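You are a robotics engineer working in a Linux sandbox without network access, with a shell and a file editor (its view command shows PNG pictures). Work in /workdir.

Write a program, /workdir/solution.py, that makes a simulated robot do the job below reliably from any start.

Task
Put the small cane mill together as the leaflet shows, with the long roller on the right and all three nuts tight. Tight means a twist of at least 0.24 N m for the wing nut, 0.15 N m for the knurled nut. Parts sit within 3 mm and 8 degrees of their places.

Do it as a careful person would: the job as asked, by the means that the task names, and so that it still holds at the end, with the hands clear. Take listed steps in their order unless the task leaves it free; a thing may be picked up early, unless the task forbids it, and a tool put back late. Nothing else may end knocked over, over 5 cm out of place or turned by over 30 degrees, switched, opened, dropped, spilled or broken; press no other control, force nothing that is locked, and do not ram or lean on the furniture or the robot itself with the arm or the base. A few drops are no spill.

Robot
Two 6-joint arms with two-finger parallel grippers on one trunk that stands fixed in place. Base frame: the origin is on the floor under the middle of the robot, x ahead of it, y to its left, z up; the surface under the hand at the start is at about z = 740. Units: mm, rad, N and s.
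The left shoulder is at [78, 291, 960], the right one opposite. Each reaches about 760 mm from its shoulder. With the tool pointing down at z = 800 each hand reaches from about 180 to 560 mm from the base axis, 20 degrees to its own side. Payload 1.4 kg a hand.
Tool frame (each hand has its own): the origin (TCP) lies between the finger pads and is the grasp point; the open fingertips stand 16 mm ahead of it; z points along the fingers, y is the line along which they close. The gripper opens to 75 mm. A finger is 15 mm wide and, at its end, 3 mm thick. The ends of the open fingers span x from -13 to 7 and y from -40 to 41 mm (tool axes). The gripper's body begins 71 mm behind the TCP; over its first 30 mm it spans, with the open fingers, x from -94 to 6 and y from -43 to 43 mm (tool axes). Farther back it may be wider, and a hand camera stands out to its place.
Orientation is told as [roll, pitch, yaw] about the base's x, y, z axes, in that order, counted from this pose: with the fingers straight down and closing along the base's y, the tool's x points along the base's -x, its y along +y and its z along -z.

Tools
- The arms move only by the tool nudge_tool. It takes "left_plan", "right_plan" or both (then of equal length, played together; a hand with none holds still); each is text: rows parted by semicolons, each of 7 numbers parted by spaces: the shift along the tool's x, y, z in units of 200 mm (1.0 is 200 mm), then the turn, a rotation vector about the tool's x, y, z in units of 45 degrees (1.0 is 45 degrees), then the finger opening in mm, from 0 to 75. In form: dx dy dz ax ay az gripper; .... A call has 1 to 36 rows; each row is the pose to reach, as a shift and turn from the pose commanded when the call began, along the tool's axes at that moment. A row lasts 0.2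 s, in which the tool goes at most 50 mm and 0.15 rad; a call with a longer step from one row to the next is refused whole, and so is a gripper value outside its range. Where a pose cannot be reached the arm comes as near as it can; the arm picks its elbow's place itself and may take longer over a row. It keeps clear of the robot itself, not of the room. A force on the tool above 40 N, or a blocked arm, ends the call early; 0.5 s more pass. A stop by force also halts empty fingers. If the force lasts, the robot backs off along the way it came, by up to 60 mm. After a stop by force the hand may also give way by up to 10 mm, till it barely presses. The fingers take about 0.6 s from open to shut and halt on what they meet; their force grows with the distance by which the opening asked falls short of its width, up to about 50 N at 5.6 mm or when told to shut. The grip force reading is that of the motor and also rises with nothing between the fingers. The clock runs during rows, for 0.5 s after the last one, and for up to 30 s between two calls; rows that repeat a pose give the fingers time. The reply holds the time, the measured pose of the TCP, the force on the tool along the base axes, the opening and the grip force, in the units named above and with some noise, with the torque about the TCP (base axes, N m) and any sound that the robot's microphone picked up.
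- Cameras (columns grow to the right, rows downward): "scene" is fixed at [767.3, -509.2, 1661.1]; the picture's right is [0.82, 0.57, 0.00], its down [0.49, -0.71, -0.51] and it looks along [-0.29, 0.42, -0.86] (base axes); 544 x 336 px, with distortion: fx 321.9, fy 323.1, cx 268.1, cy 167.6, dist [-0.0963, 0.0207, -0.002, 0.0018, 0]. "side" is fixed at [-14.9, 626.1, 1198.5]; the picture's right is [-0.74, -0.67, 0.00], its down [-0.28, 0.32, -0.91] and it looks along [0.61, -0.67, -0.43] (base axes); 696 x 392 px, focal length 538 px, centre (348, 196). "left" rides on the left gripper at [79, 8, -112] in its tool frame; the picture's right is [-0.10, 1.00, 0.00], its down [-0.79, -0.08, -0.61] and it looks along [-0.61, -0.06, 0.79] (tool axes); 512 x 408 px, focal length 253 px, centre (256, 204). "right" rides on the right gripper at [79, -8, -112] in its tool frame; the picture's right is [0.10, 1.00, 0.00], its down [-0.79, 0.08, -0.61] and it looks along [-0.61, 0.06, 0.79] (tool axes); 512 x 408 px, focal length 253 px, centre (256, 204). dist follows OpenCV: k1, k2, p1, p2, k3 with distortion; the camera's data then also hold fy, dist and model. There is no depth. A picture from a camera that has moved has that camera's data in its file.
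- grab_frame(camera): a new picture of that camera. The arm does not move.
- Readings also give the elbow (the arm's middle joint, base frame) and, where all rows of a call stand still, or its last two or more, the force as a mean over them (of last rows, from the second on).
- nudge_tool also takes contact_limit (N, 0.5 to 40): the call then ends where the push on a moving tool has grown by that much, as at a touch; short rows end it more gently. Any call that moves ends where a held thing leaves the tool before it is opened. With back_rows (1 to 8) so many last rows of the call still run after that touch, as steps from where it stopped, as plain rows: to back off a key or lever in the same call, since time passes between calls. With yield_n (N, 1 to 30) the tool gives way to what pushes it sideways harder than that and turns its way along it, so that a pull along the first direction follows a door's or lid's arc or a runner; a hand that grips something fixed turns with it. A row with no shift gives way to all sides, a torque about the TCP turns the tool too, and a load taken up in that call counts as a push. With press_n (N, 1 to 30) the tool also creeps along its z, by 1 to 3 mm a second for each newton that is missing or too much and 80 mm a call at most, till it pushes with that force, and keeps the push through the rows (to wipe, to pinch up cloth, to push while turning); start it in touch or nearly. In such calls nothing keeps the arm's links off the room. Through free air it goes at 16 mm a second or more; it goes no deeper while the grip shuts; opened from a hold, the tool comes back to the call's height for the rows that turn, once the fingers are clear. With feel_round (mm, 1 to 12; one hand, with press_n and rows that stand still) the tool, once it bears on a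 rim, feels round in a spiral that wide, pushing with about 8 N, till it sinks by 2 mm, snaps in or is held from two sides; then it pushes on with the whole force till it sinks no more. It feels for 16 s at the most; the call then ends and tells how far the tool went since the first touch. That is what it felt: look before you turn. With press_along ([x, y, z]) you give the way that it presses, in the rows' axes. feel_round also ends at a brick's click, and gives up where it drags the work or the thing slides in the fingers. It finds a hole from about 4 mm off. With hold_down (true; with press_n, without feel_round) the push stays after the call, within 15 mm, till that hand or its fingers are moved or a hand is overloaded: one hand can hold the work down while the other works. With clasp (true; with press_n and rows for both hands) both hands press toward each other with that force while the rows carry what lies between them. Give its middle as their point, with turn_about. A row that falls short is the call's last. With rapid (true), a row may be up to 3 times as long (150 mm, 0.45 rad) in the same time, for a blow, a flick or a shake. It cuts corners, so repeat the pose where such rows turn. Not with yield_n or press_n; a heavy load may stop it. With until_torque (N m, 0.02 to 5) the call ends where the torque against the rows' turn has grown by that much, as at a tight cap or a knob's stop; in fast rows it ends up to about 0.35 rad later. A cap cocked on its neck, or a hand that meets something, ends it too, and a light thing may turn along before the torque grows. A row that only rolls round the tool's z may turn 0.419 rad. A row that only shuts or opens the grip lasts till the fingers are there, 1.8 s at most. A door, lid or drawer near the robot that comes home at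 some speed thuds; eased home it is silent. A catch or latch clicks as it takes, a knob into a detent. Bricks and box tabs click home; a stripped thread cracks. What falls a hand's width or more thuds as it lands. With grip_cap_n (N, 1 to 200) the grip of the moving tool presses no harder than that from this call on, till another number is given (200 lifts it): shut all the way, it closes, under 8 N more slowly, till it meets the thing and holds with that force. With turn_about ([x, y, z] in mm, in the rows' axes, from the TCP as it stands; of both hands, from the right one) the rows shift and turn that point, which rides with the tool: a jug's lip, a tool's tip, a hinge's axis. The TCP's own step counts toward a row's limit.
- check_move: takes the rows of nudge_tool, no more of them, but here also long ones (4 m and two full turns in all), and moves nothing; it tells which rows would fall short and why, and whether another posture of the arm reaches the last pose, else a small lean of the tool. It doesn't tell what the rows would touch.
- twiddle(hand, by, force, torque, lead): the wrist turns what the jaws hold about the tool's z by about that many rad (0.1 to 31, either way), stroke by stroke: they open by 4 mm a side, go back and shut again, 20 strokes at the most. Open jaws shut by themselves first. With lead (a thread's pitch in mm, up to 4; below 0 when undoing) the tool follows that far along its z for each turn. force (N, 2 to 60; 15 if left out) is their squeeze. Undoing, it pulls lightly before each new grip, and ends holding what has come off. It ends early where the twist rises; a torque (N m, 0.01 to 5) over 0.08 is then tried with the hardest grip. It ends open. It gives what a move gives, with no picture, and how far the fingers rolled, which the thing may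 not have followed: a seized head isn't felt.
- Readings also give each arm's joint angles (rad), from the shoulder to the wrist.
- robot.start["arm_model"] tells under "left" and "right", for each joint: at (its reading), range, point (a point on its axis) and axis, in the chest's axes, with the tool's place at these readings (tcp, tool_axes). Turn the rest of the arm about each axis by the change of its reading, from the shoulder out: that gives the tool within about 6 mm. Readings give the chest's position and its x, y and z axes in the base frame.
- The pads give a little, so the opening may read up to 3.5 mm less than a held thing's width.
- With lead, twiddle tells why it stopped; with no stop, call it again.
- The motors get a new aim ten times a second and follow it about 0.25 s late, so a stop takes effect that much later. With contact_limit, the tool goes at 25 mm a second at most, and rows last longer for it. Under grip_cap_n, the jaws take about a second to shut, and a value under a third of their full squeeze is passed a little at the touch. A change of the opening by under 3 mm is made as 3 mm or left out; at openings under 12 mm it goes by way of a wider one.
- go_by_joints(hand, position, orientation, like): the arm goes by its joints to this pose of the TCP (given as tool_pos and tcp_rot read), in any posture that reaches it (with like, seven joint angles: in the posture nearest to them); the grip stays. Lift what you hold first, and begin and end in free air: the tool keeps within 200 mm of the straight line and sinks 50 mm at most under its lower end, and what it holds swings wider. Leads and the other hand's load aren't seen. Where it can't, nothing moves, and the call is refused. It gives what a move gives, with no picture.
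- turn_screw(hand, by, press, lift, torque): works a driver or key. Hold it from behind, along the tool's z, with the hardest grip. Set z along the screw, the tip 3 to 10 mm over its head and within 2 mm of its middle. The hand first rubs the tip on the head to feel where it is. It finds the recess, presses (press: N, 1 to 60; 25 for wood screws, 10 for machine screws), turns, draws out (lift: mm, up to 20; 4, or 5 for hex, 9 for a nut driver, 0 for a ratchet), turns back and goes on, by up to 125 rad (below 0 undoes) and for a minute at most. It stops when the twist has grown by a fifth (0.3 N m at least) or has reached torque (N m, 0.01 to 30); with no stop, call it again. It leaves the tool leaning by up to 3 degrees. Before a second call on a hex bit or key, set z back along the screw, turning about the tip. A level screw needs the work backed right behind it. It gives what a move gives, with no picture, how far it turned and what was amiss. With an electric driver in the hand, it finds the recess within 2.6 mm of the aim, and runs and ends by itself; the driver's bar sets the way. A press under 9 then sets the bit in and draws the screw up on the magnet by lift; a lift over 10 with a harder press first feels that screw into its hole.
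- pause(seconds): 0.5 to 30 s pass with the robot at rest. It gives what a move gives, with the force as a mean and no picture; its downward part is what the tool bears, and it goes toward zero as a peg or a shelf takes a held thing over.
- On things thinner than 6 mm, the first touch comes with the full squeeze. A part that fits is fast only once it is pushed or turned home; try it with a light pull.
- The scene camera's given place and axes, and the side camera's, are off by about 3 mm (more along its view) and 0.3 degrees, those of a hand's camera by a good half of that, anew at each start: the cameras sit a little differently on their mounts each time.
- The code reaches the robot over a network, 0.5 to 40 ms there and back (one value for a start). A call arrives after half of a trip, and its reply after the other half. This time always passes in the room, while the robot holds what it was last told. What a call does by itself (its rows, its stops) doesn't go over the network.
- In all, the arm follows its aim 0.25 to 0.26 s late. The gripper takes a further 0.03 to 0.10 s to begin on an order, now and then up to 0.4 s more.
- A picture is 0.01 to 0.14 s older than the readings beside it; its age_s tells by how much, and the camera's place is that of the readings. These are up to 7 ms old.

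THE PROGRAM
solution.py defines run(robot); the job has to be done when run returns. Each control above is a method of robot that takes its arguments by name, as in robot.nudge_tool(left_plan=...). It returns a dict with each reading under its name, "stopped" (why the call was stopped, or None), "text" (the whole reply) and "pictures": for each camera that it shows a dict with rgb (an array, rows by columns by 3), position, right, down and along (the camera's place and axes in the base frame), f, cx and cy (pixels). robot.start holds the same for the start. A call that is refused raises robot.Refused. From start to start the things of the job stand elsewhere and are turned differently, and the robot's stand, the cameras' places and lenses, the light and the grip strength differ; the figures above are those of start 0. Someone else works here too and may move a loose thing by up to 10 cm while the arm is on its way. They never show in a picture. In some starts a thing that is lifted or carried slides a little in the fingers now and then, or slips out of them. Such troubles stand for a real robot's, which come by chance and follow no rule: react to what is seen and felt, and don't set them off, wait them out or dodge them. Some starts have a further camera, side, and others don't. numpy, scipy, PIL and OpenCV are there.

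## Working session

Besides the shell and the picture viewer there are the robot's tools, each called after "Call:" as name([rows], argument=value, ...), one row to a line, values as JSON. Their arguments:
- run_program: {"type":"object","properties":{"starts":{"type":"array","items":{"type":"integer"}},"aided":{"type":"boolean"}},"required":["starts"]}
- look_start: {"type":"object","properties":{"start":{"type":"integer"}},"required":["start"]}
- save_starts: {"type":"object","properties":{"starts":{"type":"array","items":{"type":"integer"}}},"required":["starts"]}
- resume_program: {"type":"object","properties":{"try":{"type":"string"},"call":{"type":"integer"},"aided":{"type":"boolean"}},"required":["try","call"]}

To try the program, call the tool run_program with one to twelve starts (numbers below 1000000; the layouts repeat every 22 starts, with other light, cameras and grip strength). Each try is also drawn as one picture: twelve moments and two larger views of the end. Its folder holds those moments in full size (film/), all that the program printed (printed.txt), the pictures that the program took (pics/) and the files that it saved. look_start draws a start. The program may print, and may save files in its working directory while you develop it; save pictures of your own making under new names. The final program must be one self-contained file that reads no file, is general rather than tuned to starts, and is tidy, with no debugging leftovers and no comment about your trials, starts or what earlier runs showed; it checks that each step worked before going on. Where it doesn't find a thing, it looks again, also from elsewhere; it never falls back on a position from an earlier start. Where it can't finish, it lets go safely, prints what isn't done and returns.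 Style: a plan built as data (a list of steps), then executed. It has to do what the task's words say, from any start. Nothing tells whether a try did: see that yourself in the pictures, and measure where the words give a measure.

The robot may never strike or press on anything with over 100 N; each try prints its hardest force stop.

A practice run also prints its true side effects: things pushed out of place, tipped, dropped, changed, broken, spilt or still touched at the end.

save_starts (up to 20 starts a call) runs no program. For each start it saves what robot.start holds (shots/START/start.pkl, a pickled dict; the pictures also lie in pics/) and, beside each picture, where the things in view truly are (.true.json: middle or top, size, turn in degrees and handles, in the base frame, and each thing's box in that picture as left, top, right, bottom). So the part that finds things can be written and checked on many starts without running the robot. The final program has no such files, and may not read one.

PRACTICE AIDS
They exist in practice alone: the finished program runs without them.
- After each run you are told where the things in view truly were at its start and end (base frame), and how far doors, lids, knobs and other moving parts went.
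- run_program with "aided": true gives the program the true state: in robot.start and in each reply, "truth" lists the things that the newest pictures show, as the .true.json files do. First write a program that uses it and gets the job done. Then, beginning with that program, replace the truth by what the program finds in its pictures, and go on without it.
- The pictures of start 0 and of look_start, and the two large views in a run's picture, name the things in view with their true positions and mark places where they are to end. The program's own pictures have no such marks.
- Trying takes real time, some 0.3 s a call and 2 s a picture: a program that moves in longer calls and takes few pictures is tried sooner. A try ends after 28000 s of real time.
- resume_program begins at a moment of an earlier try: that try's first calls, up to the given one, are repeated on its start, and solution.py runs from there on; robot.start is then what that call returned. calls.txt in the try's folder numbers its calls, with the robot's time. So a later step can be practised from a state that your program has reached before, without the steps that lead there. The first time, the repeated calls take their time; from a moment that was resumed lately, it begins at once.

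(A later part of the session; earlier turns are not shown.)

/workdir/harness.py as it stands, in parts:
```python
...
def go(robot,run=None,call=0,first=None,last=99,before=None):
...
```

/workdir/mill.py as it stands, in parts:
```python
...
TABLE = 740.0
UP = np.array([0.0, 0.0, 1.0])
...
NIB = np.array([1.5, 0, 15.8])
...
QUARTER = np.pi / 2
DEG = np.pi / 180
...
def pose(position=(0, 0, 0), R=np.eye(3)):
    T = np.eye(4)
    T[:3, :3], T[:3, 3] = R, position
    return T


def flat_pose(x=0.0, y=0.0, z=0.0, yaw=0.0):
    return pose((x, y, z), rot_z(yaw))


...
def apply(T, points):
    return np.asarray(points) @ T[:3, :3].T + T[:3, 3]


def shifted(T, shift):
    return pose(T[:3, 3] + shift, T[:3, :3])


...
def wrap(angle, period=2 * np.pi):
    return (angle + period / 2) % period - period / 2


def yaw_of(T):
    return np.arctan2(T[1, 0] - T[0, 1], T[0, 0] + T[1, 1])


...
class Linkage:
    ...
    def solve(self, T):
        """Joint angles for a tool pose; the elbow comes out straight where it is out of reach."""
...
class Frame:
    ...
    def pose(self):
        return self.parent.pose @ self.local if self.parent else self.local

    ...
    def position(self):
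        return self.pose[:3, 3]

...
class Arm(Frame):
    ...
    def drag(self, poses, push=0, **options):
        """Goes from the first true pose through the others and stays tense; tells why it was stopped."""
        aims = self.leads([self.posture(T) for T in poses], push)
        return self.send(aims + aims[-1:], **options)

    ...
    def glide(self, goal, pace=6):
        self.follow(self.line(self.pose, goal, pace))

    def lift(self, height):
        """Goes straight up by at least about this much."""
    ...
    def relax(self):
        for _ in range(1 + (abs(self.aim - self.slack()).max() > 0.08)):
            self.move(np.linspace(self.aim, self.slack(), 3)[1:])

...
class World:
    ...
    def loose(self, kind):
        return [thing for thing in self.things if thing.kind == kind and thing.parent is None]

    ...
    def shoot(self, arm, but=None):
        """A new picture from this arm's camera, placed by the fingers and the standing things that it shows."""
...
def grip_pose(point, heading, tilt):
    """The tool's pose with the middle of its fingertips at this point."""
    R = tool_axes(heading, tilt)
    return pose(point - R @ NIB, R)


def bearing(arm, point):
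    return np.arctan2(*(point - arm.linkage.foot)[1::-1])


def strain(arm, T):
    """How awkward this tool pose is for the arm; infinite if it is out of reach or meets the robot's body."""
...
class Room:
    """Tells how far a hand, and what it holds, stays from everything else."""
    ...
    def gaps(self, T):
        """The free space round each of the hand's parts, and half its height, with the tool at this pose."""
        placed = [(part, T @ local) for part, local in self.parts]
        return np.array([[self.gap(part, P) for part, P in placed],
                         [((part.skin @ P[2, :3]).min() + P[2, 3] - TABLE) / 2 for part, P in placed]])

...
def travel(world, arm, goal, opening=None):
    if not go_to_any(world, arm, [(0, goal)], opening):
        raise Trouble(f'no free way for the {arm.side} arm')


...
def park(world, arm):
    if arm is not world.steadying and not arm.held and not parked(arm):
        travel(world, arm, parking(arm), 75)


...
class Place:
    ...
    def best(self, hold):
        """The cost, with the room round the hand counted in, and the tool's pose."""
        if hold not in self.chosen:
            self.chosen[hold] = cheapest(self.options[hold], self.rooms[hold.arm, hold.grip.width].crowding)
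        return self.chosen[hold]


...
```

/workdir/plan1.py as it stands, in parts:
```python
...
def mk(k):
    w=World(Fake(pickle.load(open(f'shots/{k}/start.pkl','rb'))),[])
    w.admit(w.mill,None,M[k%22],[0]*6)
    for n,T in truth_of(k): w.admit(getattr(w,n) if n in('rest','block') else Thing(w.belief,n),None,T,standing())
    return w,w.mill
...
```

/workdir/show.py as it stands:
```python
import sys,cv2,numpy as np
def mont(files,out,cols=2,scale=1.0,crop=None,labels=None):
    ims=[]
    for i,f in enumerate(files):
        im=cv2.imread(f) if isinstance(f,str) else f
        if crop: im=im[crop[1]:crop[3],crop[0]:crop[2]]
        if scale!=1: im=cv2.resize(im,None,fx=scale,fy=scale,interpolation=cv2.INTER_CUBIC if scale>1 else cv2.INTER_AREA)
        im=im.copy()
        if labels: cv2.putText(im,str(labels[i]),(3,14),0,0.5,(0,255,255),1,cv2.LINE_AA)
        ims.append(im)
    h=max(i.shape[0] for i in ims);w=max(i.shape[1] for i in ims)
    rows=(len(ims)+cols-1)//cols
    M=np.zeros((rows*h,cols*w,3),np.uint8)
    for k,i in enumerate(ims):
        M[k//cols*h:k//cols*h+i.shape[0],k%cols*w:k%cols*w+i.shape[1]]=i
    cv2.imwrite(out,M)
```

```bash
cd /workdir; cat harness.py full.py plan1.py build.py lg.sh sub.py
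```

```text
from dev import *
import io,json,re,traceback,functools
LOG=None; R=None
def log(*a):
    global LOG
    if LOG is None: LOG=open('log.txt','a',buffering=1)
    print('#%d %.0fs'%(R.n,R.clock),*a,file=LOG)
class Spy:
    def __init__(s,r,n=0): s.r,s.n,s.start,s.Refused,s.truth,s.last,s.clock=r,n,r.start,r.Refused,r.start.get('truth'),None,0; s.wait=0; s.cpu=time.process_time(); s.worst=0
    def __getattr__(s,k):
        f=getattr(s.r,k)
        def g(**kw):
            s.n+=1; t=time.time(); c=time.process_time()-s.cpu
            if c>15: log('cpu gap %.0f'%c)
            try: r=f(**kw)
            except s.Refused as e: log('REFUSED',k,e); raise
            finally: s.wait+=time.time()-t; s.cpu=time.process_time()
            s.truth=r.get('truth') or s.truth
            if 'clock' in r: s.clock=r['clock']; s.last=r
            if r.get('stopped'): log('STOPPED',r['stopped'])
            for key in r:
                if key not in KEYS and key!='taken' and 'joints allow' not in key and 'mean force' not in key: log('key',key,str(r[key])[:200])
            return r
        return g
KEYS={'clock','stopped','text','pictures','truth','chest position','chest axes'}|{a+'_'+b for a in('left','right') for b in('tool_pos','tcp_rot','force','moment','opening','finger_force','joint angles','elbow')}
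class P(pickle.Pickler):
    def persistent_id(s,o):
        if isinstance(o,Spy): return 'robot'
        if isinstance(o,Shape): return next(k for k,v in SHAPES.items() if v is o)
def save(state,robot,tag=''):
    with open(f'state{robot.n}.pkl','wb') as f: P(f).dump(state)
    open('states.txt','a').write(f'{robot.n} {tag}\n')
def load(run,n,robot=None,start=None):
    class U(pickle.Unpickler):
        def persistent_load(s,k): return robot if k=='robot' else SHAPES[k]
    return U(open(f'/workdir/runs/{int(run):03d}_start{start_no() if start is None else start}/state{n}.pkl','rb')).load()
def dump(w,p,arm,focus,shares):
    with open('looks.pkl','ab') as f: pickle.dump(dict(png=cv2.imencode('.jpg',p.rgb[:,:,::-1],[1,95,cv2.IMWRITE_JPEG_SAMPLING_FACTOR,cv2.IMWRITE_JPEG_SAMPLING_FACTOR_444])[1],lens=dict(f=p.focal,cx=p.middle[0]+.5,cy=p.middle[1]+.5),n=w.robot.n,side=arm.side,cam=p.camera.pose,shares=shares,truth=w.robot.truth if w.robot.start.get('truth') else None,focus=[(t.kind,t.pose) for t in focus],things=[(t.kind,t.pose) for t in w.things],hands=[(t.kind,t.pose) for a in w.arms for t in a.parts if not(t.kind=='camera' and a is arm)]),f)
def tru(w,t):
    c=[x for x in (w.robot.truth or []) if NAMES.get(x['name'])==t.kind]
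    if not c: return ''
    x=min(c,key=lambda x:np.linalg.norm(true_pose(x)[1][:3,3]-t.position)); T=true_pose(x)[1]
    return '| err %s tilt %s yaw %s'%((t.position-T[:3,3]).round(1),x['tilt'],x['yaw'])
def rel(w,t):
    T=w.on_mill(t); return '%s lean %.1f yaw %.0f'%(T[:3,3].round(1),lean_of(T)/DEG,yaw_of(T)/DEG)
S=dict(pic=None,fits=[],inlook=False)
def wrap_(owner,name):
    def deco(g):
        f=getattr(owner,name); h=lambda *a,**k: g(f,*a,**k); h.__name__=name; setattr(owner,name,h); return h
    return deco
@wrap_(World,'shoot')
def _(f,w,arm,but=None):
    S['fits']=[]; p=S['pic']=f(w,arm,but)
    if not S['inlook']: dump(w,p,arm,[],[]); log('shoot',arm.side,' '.join('%s %.2f'%(k[:4],v) for k,v in S['fits']))
    return p
@wrap_(World,'learn')
def _(f,w,p,t,fit):
    if fit: S['fits'].append((t.kind,fit.share))
    return f(w,p,t,fit)
@wrap_(World,'share_shown')
def _(f,w,p,t,fit):
    S['fit']=fit; return f(w,p,t,fit)
@wrap_(World,'look')
def _(f,w,arm,t,settled=True):
    S['inlook']=True
    try: r=f(w,arm,t,settled)
    finally: S['inlook']=False
    fit=S['fit']; dump(w,S['pic'],arm,[t],[fit and fit.share]); S['pic']=None
    log('look',arm.side[0],t.kind,'' if settled else 'uns','OK' if r else 'NO',fit and '%.2f/%d'%(fit.share,fit.count),'mill %.2f'%dict(S['fits']).get('mill',0),rel(w,t),tru(w,t))
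    return r
@wrap_(World,'search')
def _(f,w,pics):
    before=list(w.lost); f(w,pics)
    for t in before:
        if t not in w.lost: log('found',t.kind,t.position.round(0),'%.0f'%(yaw_of(t.pose)/DEG),true_err(t))
    log('still lost',[t.kind for t in w.lost])
def true_err(t):
    c=[np.linalg.norm(T[:2,3]-t.position[:2]) for k,T in truth_of(start_no()) if k==t.kind]
    return 'off %.0f'%min(c)+(' WRONG' if min(c)>15 else '')
def start_no(): return int(re.search(r'start(\d+)',os.getcwd()).group(1))
@wrap_(Arm,'ease')
def _(f,a,goal):
    f(a,goal); d=difference(pose(goal[:3,3]),pose(a.position,a.pose[:3,:3]@goal[:3,:3].T))
    log('ease',a.side[0],'miss',d[:3].round(1),(d[3:]/DEG).round(1),'trail',(a.trail*1e3).round(0),'w %.1f'%a.weight,'q3 %.2f'%a.q[2])
for name in ('dip','press','lift','set_grip','glide'):
    @wrap_(Arm,name)
    def _(f,a,*x,name=name,**k):
        z=a.position; f(a,*x,**k); log(name,a.side[0],'' if name=='glide' else '%.1f'%x[0],'moved',(a.position-z).round(1),'F',a.force,'open',a.opening)
@wrap_(Arm,'drag')
def _(f,a,*x,**k):
    z=a.position; h=heading_of(a.pose); r=f(a,*x,**k); log('drag',a.side[0],'moved',(a.position-z).round(1),'turn %.0f'%(wrap(heading_of(a.pose)-h)/DEG),'F',a.force,'M',a.moment,'open',a.opening); return r
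@wrap_(Insertion,'miss')
def _(f,i):
    r=f(i); log('miss %.2f'%r); return r
@wrap_(mill,'take')
def _(f,w,t,c):
    T=upright(t.pose)@c.tool; log('TAKE',t.kind,c.arm.side,'cost %.1f'%c.cost,'at',t.position.round(0),'head %.0f tilt %.0f'%(heading_of(T)/DEG,np.arccos(-T[2,2])/DEG),'goal',c.goal[:3,3].round(0)); return f(w,t,c)
@wrap_(mill,'travel')
def _(f,w,a,goal,*x):
    t=time.process_time(); n=R.clock; f(w,a,goal,*x); log('travel',a.side[0],goal[:3,3].round(0),'miss',(a.position-goal[:3,3]).round(0),'cpu %.1f sim %.0f'%(time.process_time()-t,R.clock-n))
@wrap_(mill,'attempt')
def _(f,w,action,*d):
    def g(w,*d):
        try: action(w,*d)
        except Trouble as e: log('TROUBLE',e,'@',' < '.join(x.name for x in traceback.extract_tb(e.__traceback__)[::-1] if 'mill.py' in x.filename)); raise
    return f(w,g,*d)
def go(robot,run=None,call=0,first=None,last=99,before=None):
    global R
    R=robot=Spy(robot,call); t0=time.time()
    if run is None: w,k=World(robot,[s.details[0].kind for s in PLAN if s.action is fit_part]),0
    else: w,k=load(run,call,robot); w.robot=robot
    if before: before(w)
    for k in range(k if first is None else first,min(last+1,len(PLAN))):
        step=PLAN[k]; log('=====',k,step.name); c,n=robot.clock,robot.n
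        try: ok=mill.carry_out(w,step)
        except Exception: log(traceback.format_exc()); print(traceback.format_exc()[-900:]); return w
        print(k,'ok' if ok else 'FAILED','#%d %.0fs'%(robot.n,robot.clock),end='; ' if ok else '\n')
        if not ok: give_up(w); break
        save((w,k+1),robot,step.name)
    print('\nreal %.0f s, waited %.0f, cpu %.0f'%(time.time()-t0,robot.wait,time.process_time()))
    return w
import sys; sys.path.insert(0,'/workdir')
from harness import *
def run(robot): go(robot)
from dev import *
M=pickle.load(open('mills.pkl','rb'))
def ht(T): return round(heading_of(T)/DEG),round(np.arccos(-T[2,2])/DEG)
FULL=os.environ.get('FULL')
def mk(k):
    w=World(Fake(pickle.load(open(f'shots/{k}/start.pkl','rb'))),[])
    w.admit(w.mill,None,M[k%22],[0]*6)
    for n,T in truth_of(k): w.admit(getattr(w,n) if n in('rest','block') else Thing(w.belief,n),None,T,standing())
    return w,w.mill
if __name__=='__main__':
  for k in [int(a) for a in sys.argv[1:]] or range(22):
    w,m=mk(k); out=[]; t0=time.time()
    for st in PLAN:
        if st.action is tighten:
            seat=st.details[0]
            try: s=plan_sweep(w,seat,[a for a in w.arms if a is not w.steadying]); out.append('%s %d..%d/%d'%(s.arm.side[0],s.first/DEG,s.last/DEG,s.tilt/DEG))
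            except Trouble: out.append('XX')
            w.fitted[seat].local[2,3]=seat.tight
        if st.action is hold_crank:
            def g(w,t,c): 
                T=tool_on(t,c); c.arm.q=c.arm.aim=c.arm.posture(T); out.append('hold %s %.0f %s'%(c.arm.side[0],c.cost,ht(T))); c.arm.glide=lambda *a:0
            mill.grasp=g
            try: hold_crank(w,*st.details)
            except Trouble: out.append('holdXX')
        if st.action is not fit_part: continue
        seat=st.details[0]; kind=seat.kind; goals=goals_for(w,seat)
        def pl(t): return Place(w,t,[upright(t.pose)],GRIPS[kind]),Place(w,t,[m.pose@g for g in goals],GRIPS[kind],2,seat.rim+28-seat.place[2])
        c,t=min(((plan_carry(*pl(t)),t) for t in w.loose(kind)),key=lambda x:x[0].cost); s=''
        if c.cost>8 and 'roller' not in kind:
            t1=time.time(); leg=plan_relay(w,t,pl(t)[1],c.cost-4); s='(%.0f>%s %.0fs)'%(c.cost,leg and '%s%.0f'%(leg.arm.side[0],leg.cost),time.time()-t1)
            if leg: t.put(None,upright(leg.goal),[0]*6); c=plan_carry(*pl(t))
        if FULL or s or c.cost>3.5: out.append(kind[:2]+s+(':X' if not c.arm else ':%s%.0f %d,%d/%d'%(c.arm.side[0],c.cost,ht(t.pose@c.tool)[0],*ht(c.goal@c.tool))))
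        t.put(m,goals[0],[0]*6); w.fitted[seat]=t
    print(k,'%.0fs'%(time.time()-t0),'|'.join(out),flush=True)
import glob
open('/workdir/mill.py','w').write(''.join(open(f).read() for f in sorted(glob.glob('/workdir/src/*.py'))).rstrip()+'\n')
#!/bin/bash
# lg.sh RUN START from to
f=$(ls -d runs/$(printf %03d $1)_start$2)/log.txt
awk -v a=$3 -v b=$4 '{n=substr($1,2)+0; if(n>=a&&n<=b) print}' $f | grep -v "stops so far" | grep -v "${5:-zzzz}" | sed -e 's/  */ /g' -e 's/\[ /[/g' -e 's/\. / /g' -e 's/\.\]/]/g' | cut -c1-${W:-190}
def sub(f,a,b,n=1):
    import glob
    f=glob.glob(f'/workdir/src/{f}*')[0] if f[0].isdigit() else f
    s=open(f).read(); assert a in s,(f,a); open(f,'w').write(s.replace(a,b,n))
def span(f,a,b,new):
    import glob
    f=glob.glob(f'/workdir/src/{f}*')[0] if f[0].isdigit() else f
    s=open(f).read(); i=s.index(a); j=s.index(b,i+1) if b else len(s); open(f,'w').write(s[:i]+new+s[j:])
```

```bash
cd /workdir; cat dev.py; cat > pl2.py <<'E'
from plan1 import *
for k in [int(a) for a in sys.argv[1:]]:
    w,m=mk(k); t=w.loose('plate')[0]
    print(k,'mill',m.position.round(0),round(yaw_of(m.pose)/DEG),'plate',t.position.round(0),round(yaw_of(t.pose)/DEG))
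    for arm in w.arms:
      for turn in (0,np.pi):
        S=m.pose@flat_pose(0,0,118.2,QUARTER); h=yaw_of(S)+turn
        if np.cos(h-bearing(arm,S[:3,3]))<-0.2: continue
        for tilt in (0,10,20,30,40,50):
            o=[]
            for rise in (0,56,70,84):
                T=grip_pose(apply(S,(0,0,2.5+rise)),h,tilt*DEG); q=arm.linkage.solve(T); o.append('%.1f q3 %.2f q4 %.2f q5 %.2f q6 %.2f'%(strain(arm,T),*q[2:]))
            print(arm.side[0],round(wrap(h)/DEG),tilt,' | '.join(o))
E
python3 pl2.py 0 9 11 6 19
```

```text
import os; os.environ['OPENBLAS_NUM_THREADS']='1'
import sys,pickle,time,copy; sys.path.insert(0,'/workdir')
import mill
from mill import *
from show import mont
np.set_printoptions(precision=2,suppress=True,linewidth=220)
NAMES={'brass bush':'bush','short roller':'short roller','long roller':'long roller','mill gear':'gear','bridge plate':'plate','mill crank':'crank','drain strainer':'strainer','wing nut':'wing nut','knurled nut':'knurled nut','bridge rest':'rest','drilled block':'block'}
def true_pose(t):
    k=NAMES.get(t['name']); T=flat_pose(*t['centre'][:2],t['foot_top_z'][0],t['yaw']*DEG)
    return k,(T@pose([-52,0,0]) if k=='crank' else T)
def overlay(w,pic,scale=2,things=None,box=None):
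    im=cv2.resize((255*(pic.rgb[:,:,::-1]/255.)**.6).astype(np.uint8),None,fx=scale,fy=scale,interpolation=cv2.INTER_CUBIC)
    for t in things or w.things+pic.camera.parent.fingers:
        f=w.fitter(pic,t.shape,t); f.MOST=900; P=f.visible(t.pose)[0]
        for p in (pic.project(apply(t.pose,P))[0]+.5)*scale-.5: cv2.circle(im,(int(p[0]*16),int(p[1]*16)),int(min(16,5*scale)),(255,0,255),-1,cv2.LINE_AA,4)
    im=np.ascontiguousarray(im[::-1,::-1])
    return im if box is None else im[int(box[1]*scale):int(box[3]*scale),int(box[0]*scale):int(box[2]*scale)]
class Fake:
    def __init__(s,start): s.start=start
def replay(w,e):
    a=getattr(w,e['side']); a.q,a.aim,a.opening=e['q'],e['aim'],e['opening']
    for f,s in zip(a.fingers,(-.5,.5)): f.local=pose((0,s*a.opening,0))
    a.catch_up(); return a,Picture(e['pic'],a.camera)
def truth_of(k):
    import json,glob
    return [true_pose(t) for t in json.load(open(f'/workdir/shots/{k%22}/pics/000_scene.true.json'))['things'] if t['name'] in NAMES]
def looks(run):
    import glob
    d=glob.glob(f'/workdir/runs/{int(run):03d}_*')[0]; L={}
    with open(d+'/looks.pkl','rb') as f:
        while True:
            try: e=pickle.load(f); L[e['n']]=e
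            except EOFError: return L
class Cam: pass
def pic_of(e):
    c=Cam(); c.pose=e['cam']; return Picture(dict(rgb=cv2.imdecode(e['png'],1)[:,:,::-1],**e['lens']),c)
def screens(e,T): return [(SHAPES[a],b) for a,b in e['things']+e['hands'] if abs(b-T).max()>1e-6]
def draw(p,items,scr,s=4,centre=None,b=40,col=(255,0,255)):
    im=cv2.resize((255*(p.rgb[:,:,::-1]/255.)**.6).astype(np.uint8),None,fx=s,fy=s,interpolation=cv2.INTER_CUBIC)
    for k,T in items:
        f=Fitter(p,SHAPES[k],[x for x in scr if abs(x[1]-T).max()>1e-6]); f.MOST=700 if k=='mill' else 260
        for x in (p.project(apply(T,f.visible(T)[0]))[0]+.5)*s-.5: cv2.circle(im,(int(x[0]*16),int(x[1]*16)),16,col,-1,cv2.LINE_AA,4)
    if centre is not None:
        u=np.clip(p.project(centre)[0],b,p.size-b); im=im[int((u[1]-b)*s):int((u[1]+b)*s),int((u[0]-b)*s):int((u[0]+b)*s)]
    return np.ascontiguousarray(im[::-1,::-1])
0 mill [531. -53. 740.] 2 plate [439. 191. 752.] -51
l -88 0 inf q3 0.24 q4 1.59 q5 1.57 q6 -0.83 | inf q3 0.24 q4 1.67 q5 1.57 q6 -0.83 | inf q3 0.24 q4 1.69 q5 1.57 q6 -0.83 | inf q3 0.24 q4 1.71 q5 1.57 q6 -0.83
l -88 10 inf q3 0.24 q4 1.49 q5 1.44 q6 -0.86 | inf q3 0.24 q4 1.58 q5 1.44 q6 -0.86 | inf q3 0.24 q4 1.60 q5 1.44 q6 -0.86 | inf q3 0.24 q4 1.63 q5 1.44 q6 -0.86
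l -88 20 inf q3 0.24 q4 1.40 q5 1.30 q6 -0.88 | inf q3 0.24 q4 1.49 q5 1.30 q6 -0.88 | inf q3 0.24 q4 1.51 q5 1.30 q6 -0.88 | inf q3 0.24 q4 1.54 q5 1.30 q6 -0.88
l -88 30 inf q3 0.24 q4 1.30 q5 1.15 q6 -0.89 | inf q3 0.24 q4 1.39 q5 1.15 q6 -0.89 | inf q3 0.24 q4 1.42 q5 1.15 q6 -0.89 | inf q3 0.24 q4 1.44 q5 1.15 q6 -0.89
l -88 40 inf q3 0.58 q4 1.01 q5 1.00 q6 -0.88 | inf q3 0.24 q4 1.28 q5 1.00 q6 -0.88 | inf q3 0.24 q4 1.31 q5 1.00 q6 -0.88 | inf q3 0.24 q4 1.33 q5 1.00 q6 -0.88
l -88 50 0.7 q3 0.97 q4 0.67 q5 0.84 q6 -0.84 | 2.6 q3 0.76 q4 0.88 q5 0.84 q6 -0.84 | 3.8 q3 0.68 q4 0.95 q5 0.84 q6 -0.84 | inf q3 0.57 q4 1.03 q5 0.84 q6 -0.84
r 92 0 inf q3 0.24 q4 1.62 q5 1.57 q6 -1.05 | inf q3 0.24 q4 1.71 q5 1.57 q6 -1.05 | inf q3 0.24 q4 1.73 q5 1.57 q6 -1.05 | inf q3 0.24 q4 1.76 q5 1.57 q6 -1.05
r 92 10 inf q3 0.24 q4 1.56 q5 1.41 q6 -1.10 | inf q3 0.24 q4 1.65 q5 1.41 q6 -1.10 | inf q3 0.24 q4 1.68 q5 1.41 q6 -1.10 | inf q3 0.24 q4 1.70 q5 1.41 q6 -1.10
r 92 20 inf q3 0.24 q4 1.50 q5 1.25 q6 -1.14 | inf q3 0.24 q4 1.60 q5 1.25 q6 -1.14 | inf q3 0.24 q4 1.62 q5 1.25 q6 -1.14 | inf q3 0.24 q4 1.65 q5 1.25 q6 -1.14
r 92 30 3.0 q3 0.72 q4 1.20 q5 1.08 q6 -1.17 | inf q3 0.24 q4 1.55 q5 1.08 q6 -1.17 | inf q3 0.24 q4 1.57 q5 1.08 q6 -1.17 | inf q3 0.24 q4 1.60 q5 1.08 q6 -1.17
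r 92 40 0.9 q3 0.93 q4 1.03 q5 0.91 q6 -1.19 | 3.9 q3 0.66 q4 1.28 q5 0.91 q6 -1.19 | inf q3 0.54 q4 1.36 q5 0.91 q6 -1.19 | inf q3 0.24 q4 1.54 q5 0.91 q6 -1.19
r 92 50 0.3 q3 1.08 q4 0.89 q5 0.73 q6 -1.21 | 1.2 q3 0.90 q4 1.09 q5 0.73 q6 -1.21 | 1.9 q3 0.83 q4 1.16 q5 0.73 q6 -1.21 | 2.8 q3 0.75 q4 1.22 q5 0.73 q6 -1.21
9 mill [537. -45. 740.] 1 plate [370. 147. 752.] -73
l -89 0 inf q3 0.24 q4 1.59 q5 1.57 q6 -0.86 | inf q3 0.24 q4 1.67 q5 1.57 q6 -0.86 | inf q3 0.24 q4 1.69 q5 1.57 q6 -0.86 | inf q3 0.24 q4 1.71 q5 1.57 q6 -0.86
l -89 10 inf q3 0.24 q4 1.50 q5 1.43 q6 -0.90 | inf q3 0.24 q4 1.59 q5 1.43 q6 -0.90 | inf q3 0.24 q4 1.61 q5 1.43 q6 -0.90 | inf q3 0.24 q4 1.63 q5 1.43 q6 -0.90
l -89 20 inf q3 0.24 q4 1.41 q5 1.29 q6 -0.92 | inf q3 0.24 q4 1.50 q5 1.29 q6 -0.92 | inf q3 0.24 q4 1.52 q5 1.29 q6 -0.92 | inf q3 0.24 q4 1.54 q5 1.29 q6 -0.92
l -89 30 inf q3 0.24 q4 1.31 q5 1.14 q6 -0.93 | inf q3 0.24 q4 1.41 q5 1.14 q6 -0.93 | inf q3 0.24 q4 1.43 q5 1.14 q6 -0.93 | inf q3 0.24 q4 1.45 q5 1.14 q6 -0.93
l -89 40 inf q3 0.48 q4 1.08 q5 0.98 q6 -0.92 | inf q3 0.24 q4 1.30 q5 0.98 q6 -0.92 | inf q3 0.24 q4 1.33 q5 0.98 q6 -0.92 | inf q3 0.24 q4 1.35 q5 0.98 q6 -0.92
l -89 50 1.1 q3 0.91 q4 0.72 q5 0.83 q6 -0.89 | 3.7 q3 0.68 q4 0.95 q5 0.83 q6 -0.89 | inf q3 0.58 q4 1.03 q5 0.83 q6 -0.89 | inf q3 0.42 q4 1.13 q5 0.83 q6 -0.89
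r 91 0 inf q3 0.24 q4 1.61 q5 1.57 q6 -1.03 | inf q3 0.24 q4 1.70 q5 1.57 q6 -1.03 | inf q3 0.24 q4 1.73 q5 1.57 q6 -1.03 | inf q3 0.24 q4 1.75 q5 1.57 q6 -1.03
r 91 10 inf q3 0.24 q4 1.55 q5 1.42 q6 -1.08 | inf q3 0.24 q4 1.64 q5 1.42 q6 -1.08 | inf q3 0.24 q4 1.67 q5 1.42 q6 -1.08 | inf q3 0.24 q4 1.69 q5 1.42 q6 -1.08
r 91 20 inf q3 0.24 q4 1.49 q5 1.26 q6 -1.11 | inf q3 0.24 q4 1.59 q5 1.26 q6 -1.11 | inf q3 0.24 q4 1.61 q5 1.26 q6 -1.11 | inf q3 0.24 q4 1.63 q5 1.26 q6 -1.11
r 91 30 4.9 q3 0.60 q4 1.24 q5 1.09 q6 -1.14 | inf q3 0.24 q4 1.53 q5 1.09 q6 -1.14 | inf q3 0.24 q4 1.55 q5 1.09 q6 -1.14 | inf q3 0.24 q4 1.58 q5 1.09 q6 -1.14
r 91 40 1.4 q3 0.87 q4 1.04 q5 0.92 q6 -1.16 | inf q3 0.56 q4 1.30 q5 0.92 q6 -1.16 | inf q3 0.37 q4 1.43 q5 0.92 q6 -1.16 | inf q3 0.24 q4 1.52 q5 0.92 q6 -1.16
r 91 50 0.4 q3 1.05 q4 0.87 q5 0.74 q6 -1.16 | 1.6 q3 0.85 q4 1.08 q5 0.74 q6 -1.16 | 2.4 q3 0.78 q4 1.15 q5 0.74 q6 -1.16 | 3.6 q3 0.69 q4 1.22 q5 0.74 q6 -1.16
11 mill [543. -39. 740.] 0 plate [439. 195. 752.] -80
l -90 0 inf q3 0.24 q4 1.59 q5 1.57 q6 -0.90 | inf q3 0.24 q4 1.67 q5 1.57 q6 -0.90 | inf q3 0.24 q4 1.69 q5 1.57 q6 -0.90 | inf q3 0.24 q4 1.71 q5 1.57 q6 -0.90
l -90 10 inf q3 0.24 q4 1.50 q5 1.43 q6 -0.94 | inf q3 0.24 q4 1.59 q5 1.43 q6 -0.94 | inf q3 0.24 q4 1.61 q5 1.43 q6 -0.94 | inf q3 0.24 q4 1.63 q5 1.43 q6 -0.94
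l -90 20 inf q3 0.24 q4 1.42 q5 1.28 q6 -0.96 | inf q3 0.24 q4 1.51 q5 1.28 q6 -0.96 | inf q3 0.24 q4 1.53 q5 1.28 q6 -0.96 | inf q3 0.24 q4 1.55 q5 1.28 q6 -0.96
l -90 30 inf q3 0.24 q4 1.33 q5 1.13 q6 -0.97 | inf q3 0.24 q4 1.42 q5 1.13 q6 -0.97 | inf q3 0.24 q4 1.45 q5 1.13 q6 -0.97 | inf q3 0.24 q4 1.47 q5 1.13 q6 -0.97
l -90 40 inf q3 0.24 q4 1.23 q5 0.97 q6 -0.97 | inf q3 0.24 q4 1.33 q5 0.97 q6 -0.97 | inf q3 0.24 q4 1.35 q5 0.97 q6 -0.97 | inf q3 0.24 q4 1.38 q5 0.97 q6 -0.97
l -90 50 2.0 q3 0.81 q4 0.81 q5 0.80 q6 -0.94 | inf q3 0.50 q4 1.08 q5 0.80 q6 -0.94 | inf q3 0.24 q4 1.23 q5 0.80 q6 -0.94 | inf q3 0.24 q4 1.26 q5 0.80 q6 -0.94
r 90 0 inf q3 0.24 q4 1.61 q5 1.57 q6 -1.00 | inf q3 0.24 q4 1.70 q5 1.57 q6 -1.00 | inf q3 0.24 q4 1.72 q5 1.57 q6 -1.00 | inf q3 0.24 q4 1.74 q5 1.57 q6 -1.00
r 90 10 inf q3 0.24 q4 1.54 q5 1.42 q6 -1.05 | inf q3 0.24 q4 1.63 q5 1.42 q6 -1.05 | inf q3 0.24 q4 1.66 q5 1.42 q6 -1.05 | inf q3 0.24 q4 1.68 q5 1.42 q6 -1.05
r 90 20 inf q3 0.24 q4 1.47 q5 1.26 q6 -1.08 | inf q3 0.24 q4 1.57 q5 1.26 q6 -1.08 | inf q3 0.24 q4 1.59 q5 1.26 q6 -1.08 | inf q3 0.24 q4 1.62 q5 1.26 q6 -1.08
r 90 30 inf q3 0.46 q4 1.29 q5 1.09 q6 -1.10 | inf q3 0.24 q4 1.51 q5 1.09 q6 -1.10 | inf q3 0.24 q4 1.53 q5 1.09 q6 -1.10 | inf q3 0.24 q4 1.55 q5 1.09 q6 -1.10
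r 90 40 1.8 q3 0.83 q4 1.03 q5 0.92 q6 -1.12 | inf q3 0.46 q4 1.32 q5 0.92 q6 -1.12 | inf q3 0.24 q4 1.46 q5 0.92 q6 -1.12 | inf q3 0.24 q4 1.49 q5 0.92 q6 -1.12
r 90 50 0.4 q3 1.03 q4 0.84 q5 0.75 q6 -1.12 | 1.8 q3 0.83 q4 1.05 q5 0.75 q6 -1.12 | 2.7 q3 0.76 q4 1.12 q5 0.75 q6 -1.12 | 4.0 q3 0.66 q4 1.19 q5 0.75 q6 -1.12
6 mill [ 535. -141.  740.] 0 plate [480. 123. 752.] -95
l -90 0 inf q3 0.24 q4 1.56 q5 1.57 q6 -0.78 | inf q3 0.24 q4 1.64 q5 1.57 q6 -0.78 | inf q3 0.24 q4 1.66 q5 1.57 q6 -0.78 | inf q3 0.24 q4 1.68 q5 1.57 q6 -0.78
l -90 10 inf q3 0.24 q4 1.46 q5 1.44 q6 -0.80 | inf q3 0.24 q4 1.54 q5 1.44 q6 -0.80 | inf q3 0.24 q4 1.56 q5 1.44 q6 -0.80 | inf q3 0.24 q4 1.58 q5 1.44 q6 -0.80
l -90 20 inf q3 0.24 q4 1.35 q5 1.31 q6 -0.82 | inf q3 0.24 q4 1.44 q5 1.31 q6 -0.82 | inf q3 0.24 q4 1.46 q5 1.31 q6 -0.82 | inf q3 0.24 q4 1.48 q5 1.31 q6 -0.82
l -90 30 inf q3 0.24 q4 1.24 q5 1.17 q6 -0.82 | inf q3 0.24 q4 1.33 q5 1.17 q6 -0.82 | inf q3 0.24 q4 1.35 q5 1.17 q6 -0.82 | inf q3 0.24 q4 1.37 q5 1.17 q6 -0.82
l -90 40 inf q3 0.24 q4 1.11 q5 1.03 q6 -0.80 | inf q3 0.24 q4 1.20 q5 1.03 q6 -0.80 | inf q3 0.24 q4 1.23 q5 1.03 q6 -0.80 | inf q3 0.24 q4 1.25 q5 1.03 q6 -0.80
l -90 50 inf q3 0.24 q4 0.95 q5 0.89 q6 -0.75 | inf q3 0.24 q4 1.05 q5 0.89 q6 -0.75 | inf q3 0.24 q4 1.08 q5 0.89 q6 -0.75 | inf q3 0.24 q4 1.10 q5 0.89 q6 -0.75
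r 90 0 inf q3 0.24 q4 1.64 q5 1.57 q6 -1.16 | inf q3 0.24 q4 1.73 q5 1.57 q6 -1.16 | inf q3 0.24 q4 1.76 q5 1.57 q6 -1.16 | inf q3 0.24 q4 1.78 q5 1.57 q6 -1.16
r 90 10 5.3 q3 0.61 q4 1.41 q5 1.41 q6 -1.21 | inf q3 0.24 q4 1.70 q5 1.41 q6 -1.21 | inf q3 0.24 q4 1.72 q5 1.41 q6 -1.21 | inf q3 0.24 q4 1.74 q5 1.41 q6 -1.21
r 90 20 1.7 q3 0.82 q4 1.26 q5 1.24 q6 -1.26 | inf q3 0.35 q4 1.60 q5 1.24 q6 -1.26 | inf q3 0.24 q4 1.69 q5 1.24 q6 -1.26 | inf q3 0.24 q4 1.71 q5 1.24 q6 -1.26
r 90 30 0.6 q3 0.96 q4 1.16 q5 1.06 q6 -1.31 | 4.2 q3 0.68 q4 1.41 q5 1.06 q6 -1.31 | inf q3 0.56 q4 1.49 q5 1.06 q6 -1.31 | inf q3 0.31 q4 1.65 q5 1.06 q6 -1.31
r 90 40 0.3 q3 1.06 q4 1.08 q5 0.88 q6 -1.36 | 1.6 q3 0.84 q4 1.30 q5 0.88 q6 -1.36 | 2.8 q3 0.76 q4 1.37 q5 0.88 q6 -1.36 | 5.1 q3 0.66 q4 1.44 q5 0.88 q6 -1.36
r 90 50 0.2 q3 1.14 q4 1.02 q5 0.70 q6 -1.41 | 0.8 q3 0.96 q4 1.23 q5 0.70 q6 -1.41 | 1.3 q3 0.89 q4 1.28 q5 0.70 q6 -1.41 | 2.2 q3 0.82 q4 1.35 q5 0.70 q6 -1.41
19 mill [510. -13. 740.] -20 plate [416. 158. 752.] -65
l -110 0 inf q3 0.24 q4 1.61 q5 1.57 q6 -1.24 | inf q3 0.24 q4 1.71 q5 1.57 q6 -1.24 | inf q3 0.24 q4 1.73 q5 1.57 q6 -1.24 | inf q3 0.24 q4 1.75 q5 1.57 q6 -1.24
l -110 10 inf q3 0.24 q4 1.58 q5 1.40 q6 -1.29 | inf q3 0.24 q4 1.67 q5 1.40 q6 -1.29 | inf q3 0.24 q4 1.70 q5 1.40 q6 -1.29 | inf q3 0.24 q4 1.72 q5 1.40 q6 -1.29
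l -110 20 inf q3 0.24 q4 1.55 q5 1.23 q6 -1.34 | inf q3 0.24 q4 1.65 q5 1.23 q6 -1.34 | inf q3 0.24 q4 1.67 q5 1.23 q6 -1.34 | inf q3 0.24 q4 1.69 q5 1.23 q6 -1.34
l -110 30 inf q3 0.24 q4 1.53 q5 1.05 q6 -1.39 | inf q3 0.24 q4 1.63 q5 1.05 q6 -1.39 | inf q3 0.24 q4 1.65 q5 1.05 q6 -1.39 | inf q3 0.24 q4 1.68 q5 1.05 q6 -1.39
l -110 40 inf q3 0.24 q4 1.52 q5 0.88 q6 -1.44 | inf q3 0.24 q4 1.62 q5 0.88 q6 -1.44 | inf q3 0.24 q4 1.64 q5 0.88 q6 -1.44 | inf q3 0.24 q4 1.67 q5 0.88 q6 -1.44
l -110 50 inf q3 0.24 q4 1.52 q5 0.70 q6 -1.49 | inf q3 0.24 q4 1.62 q5 0.70 q6 -1.49 | inf q3 0.24 q4 1.64 q5 0.70 q6 -1.49 | inf q3 0.24 q4 1.66 q5 0.70 q6 -1.49
r 70 0 inf q3 0.24 q4 1.61 q5 1.57 q6 -0.60 | inf q3 0.24 q4 1.70 q5 1.57 q6 -0.60 | inf q3 0.24 q4 1.72 q5 1.57 q6 -0.60 | inf q3 0.24 q4 1.74 q5 1.57 q6 -0.60
r 70 10 inf q3 0.24 q4 1.49 q5 1.47 q6 -0.63 | inf q3 0.24 q4 1.59 q5 1.47 q6 -0.63 | inf q3 0.24 q4 1.61 q5 1.47 q6 -0.63 | inf q3 0.24 q4 1.63 q5 1.47 q6 -0.63
r 70 20 3.5 q3 0.68 q4 1.15 q5 1.36 q6 -0.64 | inf q3 0.24 q4 1.47 q5 1.36 q6 -0.64 | inf q3 0.24 q4 1.50 q5 1.36 q6 -0.64 | inf q3 0.24 q4 1.52 q5 1.36 q6 -0.64
r 70 30 0.1 q3 1.11 q4 0.80 q5 1.24 q6 -0.64 | 1.1 q3 0.89 q4 1.02 q5 1.24 q6 -0.64 | 1.8 q3 0.82 q4 1.08 q5 1.24 q6 -0.64 | 3.0 q3 0.72 q4 1.16 q5 1.24 q6 -0.64
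r 70 40 0.1 q3 1.39 q4 0.50 q5 1.12 q6 -0.62 | 0.1 q3 1.24 q4 0.70 q5 1.12 q6 -0.62 | 0.1 q3 1.19 q4 0.75 q5 1.12 q6 -0.62 | 0.1 q3 1.13 q4 0.81 q5 1.12 q6 -0.62
r 70 50 0.1 q3 1.62 q4 0.21 q5 0.99 q6 -0.58 | 0.1 q3 1.50 q4 0.40 q5 0.99 q6 -0.58 | 0.1 q3 1.46 q4 0.45 q5 0.99 q6 -0.58 | 0.1 q3 1.42 q4 0.50 q5 0.99 q6 -0.58
```

```bash
cd /workdir; for s in 0 1 2 3 4 5 6 7; do echo "== $s"; awk '/=====.*bridge plate/{f=1} /=====.*left wing nut on/{f=0} f' runs/029_start$s/log.txt | grep -E "TAKE|TROUBLE|key|STOPPED|ease|travel" | grep -v "stops so far" | sed -e 's/  */ /g' -e 's/trail.*w /w /' | cut -c1-150 | awk '/ease/{n++; if(n%3!=1) next} {print}' | head -24; done
```

```text
== 0
#215 360s travel r [ 300. -380. 1020.] miss [1. 0. 0.] cpu 0.3 sim 6
#216 365s travel l [431. 201. 819.] miss [ 0. -1. -1.] cpu 0.4 sim 6
#217 365s TAKE plate left cost 0.0 at [437. 193. 752.] head -52 tilt 20 goal [340. 60. 740.]
#218 368s travel l [435. 196. 794.] miss [-0. 1. 0.] cpu 0.4 sim 3
#221 373s ease l miss [ 0.2 -0.4 0.1] [0.2 0.1 0. ] w 0.0 q3 1.89
#229 385s travel l [336. 60. 783.] miss [-4. 3. -1.] cpu 0.5 sim 5
#236 395s TAKE plate right cost 3.5 at [337. 61. 740.] head -0 tilt 40 goal [531. -51. 859.]
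#237 400s travel l [ 300. 380. 1020.] miss [ 1. 0. -1.] cpu 0.3 sim 6
#238 406s key right hand out of reach, approached as far as the arm can row 25 (row 25: the arm would meet the robot's body; short by 3.0 mm and 0.0 r
#239 407s TROUBLE the right arm was stopped: out of reach @ move < follow < travel < grasp < take < fetch < fit_part
#243 413s key right hand out of reach, approached as far as the arm can row 1 (row 1: the arm would meet the robot's body; short by 6.0 mm and 0.0 rad
#244 414s TROUBLE the right arm was stopped: out of reach @ move < follow < travel < inspect < fetch < fit_part
#248 421s key right hand out of reach, approached as far as the arm can row 3 (row 3: the arm would meet the robot's body; short by 16.0 mm and 0.0 ra
#249 422s TROUBLE the right arm was stopped: out of reach @ move < follow < travel < inspect < fetch < fit_part
#253 429s key right hand out of reach, approached as far as the arm can row 3 (row 3: the arm would meet the robot's body; short by 17.0 mm and 0.0 ra
#254 429s TROUBLE the right arm was stopped: out of reach @ move < follow < travel < inspect < fetch < fit_part
#258 436s key right hand out of reach, approached as far as the arm can row 3 (row 3: the arm would meet the robot's body; short by 17.0 mm and 0.0 ra
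#259 437s TROUBLE the right arm was stopped: out of reach @ move < follow < travel < inspect < fetch < fit_part
#266 454s travel r [ 300. -380. 1020.] miss [-2. 1. -2.] cpu 0.2 sim 6
== 1
#221 364s travel l [ 300. 380. 1020.] miss [ 2. 0. -1.] cpu 0.2 sim 7
#222 371s travel r [406. 114. 819.] miss [-2. -2. -3.] cpu 0.5 sim 7
#223 371s TAKE plate right cost 6.4 at [412. 123. 753.] head 56 tilt 50 goal [539. -57. 859.]
#224 373s travel r [406. 114. 790.] miss [-5. -3. -5.] cpu 0.4 sim 2
#227 377s ease r miss [-1.4 -0. 0.8] [-0.5 0.4 -0.1] w 0.0 q3 1.74
#237 393s travel r [539. -68. 954.] miss [-1. -2. 1.] cpu 0.5 sim 6
#239 396s ease r miss [-0.5 0.9 -1.5] [0. 0.4 0.1] w 4.1 q3 0.74
#240 402s travel l [444. -46. 969.] miss [-2. 2. -5.] cpu 0.2 sim 6
#247 411s ease r miss [ 0.4 -0.9 -2.4] [-0.1 0.1 -0.1] w 4.1 q3 0.76
#261 436s ease r miss [-1.6 -1.1 0.4] [-0. 0.3 0. ] w 4.0 q3 0.75
#277 463s ease r miss [ 0.4 -0.3 5. ] [ 0.1 -0.5 -0.1] w 4.0 q3 0.76
#293 488s ease r miss [-2.9 -0.3 -3.1] [-0. 0.6 0.2] w 4.1 q3 0.76
#296 496s ease r miss [ 1. 0.8 -2.1] [-0.1 0.2 0. ] w 3.8 q3 0.73
#301 504s ease r miss [ 0.1 0.4 -3.8] [0. 0.2 0.3] w 3.8 q3 0.74
#318 527s TROUBLE the plate does not go in @ run < fit_part
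#322 534s TROUBLE no free way for the right arm @ travel < set_down < recover
#328 545s TROUBLE no free way for the right arm @ travel < set_down < recover
#332 550s TROUBLE no free way for the right arm @ travel < set_down < recover
#332 550s TROUBLE no free way for the left arm @ travel < park < clear_hands
== 2
#297 508s travel l [ 300. 380. 1020.] miss [ 2. -1. 0.] cpu 0.2 sim 7
#298 516s travel r [459. 189. 820.] miss [-3. -3. -3.] cpu 0.4 sim 7
#299 516s TAKE plate right cost 6.1 at [460. 199. 752.] head 83 tilt 45 goal [526. -49. 859.]
#300 518s travel r [459. 189. 790.] miss [-2. -5. -8.] cpu 0.4 sim 2
#303 522s ease r miss [ 0.6 -1.7 -1.6] [ 0.1 0.5 -0.8] w 0.0 q3 0.88
#314 542s travel r [526. -58. 955.] miss [ -0. -3. -11.] cpu 0.4 sim 6
#316 544s ease r miss [ 1. -0.6 -4.4] [-0.3 0. -0. ] w 4.2 q3 0.90
#317 550s travel l [405. -34. 984.] miss [1. 1. 2.] cpu 0.1 sim 6
#324 558s ease r miss [-1.1 -1.3 2. ] [-0.1 0.1 -0.3] w 4.3 q3 0.95
#329 567s ease r miss [ 0.5 -1.1 1.9] [ 0.1 -0.2 0. ] w 4.3 q3 0.95
#346 598s ease r miss [0.7 0.2 0.8] [ 0.1 -0.4 0. ] w 4.2 q3 0.95
== 3
#433 709s travel l [ 300. 380. 1020.] miss [ 1. -2. 0.] cpu 0.2 sim 7
#434 715s travel r [363. 83. 821.] miss [-6. -6. -7.] cpu 0.6 sim 6
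#435 715s TAKE plate right cost 4.9 at [362. 93. 752.] head 100 tilt 40 goal [534. -46. 859.]
#436 717s travel r [363. 84. 791.] miss [-8. -8. -9.] cpu 0.5 sim 2
#439 722s ease r miss [-9.4 -4.3 -6.2] [-1. 3.1 -1. ] w 0.0 q3 1.71
#445 730s ease r miss [-1.9 -1.1 -1.2] [-0.3 0.9 -0.7] w 0.0 q3 1.71
#454 746s travel r [534. -55. 957.] miss [ -0. -4. -23.] cpu 0.6 sim 6
#456 747s key right hand out of reach, approached as far as the arm can row 2 (row 2: the arm can't take that pose from this posture; short by 12.0 mm
#461 760s travel r [363. 84. 793.] miss [ 0. -3. -1.] cpu 0.4 sim 5
#463 763s ease r miss [8.7 4.3 8. ] [ 0.7 -3. 0.3] w 3.1 q3 1.66
#469 772s travel r [377. 83. 820.] miss [ 2. -0. 2.] cpu 0.4 sim 2
#470 772s TAKE plate right cost 6.7 at [375. 92. 752.] head 101 tilt 45 goal [533. -46. 859.]
#471 774s travel r [377. 82. 790.] miss [-3. -4. -6.] cpu 0.4 sim 2
#478 784s ease r miss [1.2 1.3 0.3] [ 0.1 -0.3 0. ] w 0.0 q3 1.72
#482 788s STOPPED stopped in row 11 (right hand): the held thing left the tool; the commanded pose is now the measured one
#482 788s key stopped in row 11 (right hand) the held thing left the tool; the commanded pose is now the measured one
#483 789s TROUBLE the right arm was stopped: stopped in row 11 (right hand): the held thing left the tool; the commanded pose is now the measured one 
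#487 802s travel r [ 300. -380. 1020.] miss [ 4. -1. 1.] cpu 0.3 sim 7
#488 806s travel l [350. 120. 960.] miss [ 4. -1. 2.] cpu 0.1 sim 4
#490 810s travel l [ 300. 380. 1020.] miss [ 1. -1. -1.] cpu 0.1 sim 4
#491 817s travel r [376. 82. 820.] miss [-2. -4. -3.] cpu 0.4 sim 7
#492 817s TAKE plate left cost 0.0 at [378. 92. 752.] head -78 tilt 20 goal [ 340. -120. 740.]
#493 824s travel r [ 300. -380. 1020.] miss [ 2. -0. -1.] cpu 0.3 sim 7
#494 829s travel l [378. 96. 793.] miss [0. 1. 1.] cpu 0.3 sim 5
== 4
#305 496s travel l [ 300. 380. 1020.] miss [ 3. -1. -1.] cpu 0.2 sim 7
#306 504s travel r [392. 167. 820.] miss [ 1. -5. 1.] cpu 0.5 sim 8
#307 504s TAKE plate right cost 3.6 at [396. 177. 752.] head 64 tilt 45 goal [529. -54. 859.]
#308 506s travel r [392. 168. 790.] miss [ 0. -7. -5.] cpu 0.4 sim 2
#311 510s ease r miss [ 1.3 -3.7 -3.5] [-0.4 1.1 -0.6] w 0.0 q3 1.52
#317 519s ease r miss [ 0.7 -1.4 0.9] [ 0. 0.1 -0.1] w 0.0 q3 1.54
#324 533s travel r [528. -65. 956.] miss [ -2. -6. -10.] cpu 0.5 sim 7
#327 541s travel l [440. -18. 970.] miss [-0. 2. -2.] cpu 0.2 sim 6
#331 547s ease r miss [ 0.9 -1.8 0.6] [ 0.1 -0.2 -0.2] w 4.2 q3 0.95
#334 555s ease r miss [ 1.8 -1.6 3.4] [ 0. -0.2 -0.3] w 4.2 q3 0.94
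#337 563s ease r miss [-0.4 -1.5 -4.8] [-0.2 0.5 -0. ] w 4.2 q3 0.95
#342 571s ease r miss [ 0.9 -0.2 0.5] [-0. 0. -0.1] w 4.2 q3 0.95
== 5
#231 378s travel l [ 300. 380. 1020.] miss [ 2. -1. -1.] cpu 0.2 sim 7
#232 385s travel r [408. 143. 820.] miss [-4. -3. -3.] cpu 0.5 sim 8
#233 385s TAKE plate right cost 3.8 at [411. 153. 752.] head 72 tilt 45 goal [524. -46. 859.]
#234 387s travel r [408. 143. 790.] miss [-8. -7. -9.] cpu 0.4 sim 2
#237 392s ease r miss [-6.1 -2.4 -2.9] [-0.6 1.8 -0.1] w 0.0 q3 1.50
#246 408s travel r [524. -56. 955.] miss [ 0. -2. -7.] cpu 0.5 sim 6
#249 416s travel l [ 427. -7. 1008.] miss [1. 2. 2.] cpu 0.1 sim 6
#252 419s ease r miss [ 0.2 -0.3 -1.1] [0.2 0. 0.1] w 4.5 q3 0.83
#257 427s ease r miss [-0.6 -1.7 -8.4] [-0.2 0.6 -0.2] w 4.5 q3 0.88
== 6
== 7
```

```bash
cd /workdir; cat > solution.py <<'E'
import sys; sys.path.insert(0,'/workdir')
from harness import *
def run(robot):
    w=go(robot,last=0); a=w.right
    mill.park(w,w.left)
    for tilt in (40,52,58,64):
        room=Room(w,a,20); best=None
        for x in range(400,640,20):
            for y in range(-560,-100,20):
                for h in (-30,0,30):
                    T=grip_pose(np.array([x,y,TABLE+5.]),h*DEG,tilt*DEG); s=strain(a,T)
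                    if s<1 and (best is None or s<best[0]) and room.gaps(T)[0].min()>25: best=(s,T)
        T=best[1]; mill.travel(w,a,shifted(T,70*UP),20); w.shoot(a)
        a.glide(shifted(T,(25+2.6*max(0,tilt-52))*UP)); w.shoot(a)
        S=a.pose; out=[]
        for k in range(1,24):
            a.drag([shifted(S,-2*(k-1)*UP),shifted(S,-2*k*UP)])
            out.append('%.1f/%.1f/%.0f'%(apply(a.pose,NIB)[2]-TABLE,apply(a.pose,(92,0,-128))[2]-TABLE,a.force[2]))
            if a.force[2]>22: break
        print(tilt,T[:3,3].round(0),' '.join(out)); a.relax(); a.lift(60)
E
python3 build.py
```

```text
(no output)
```

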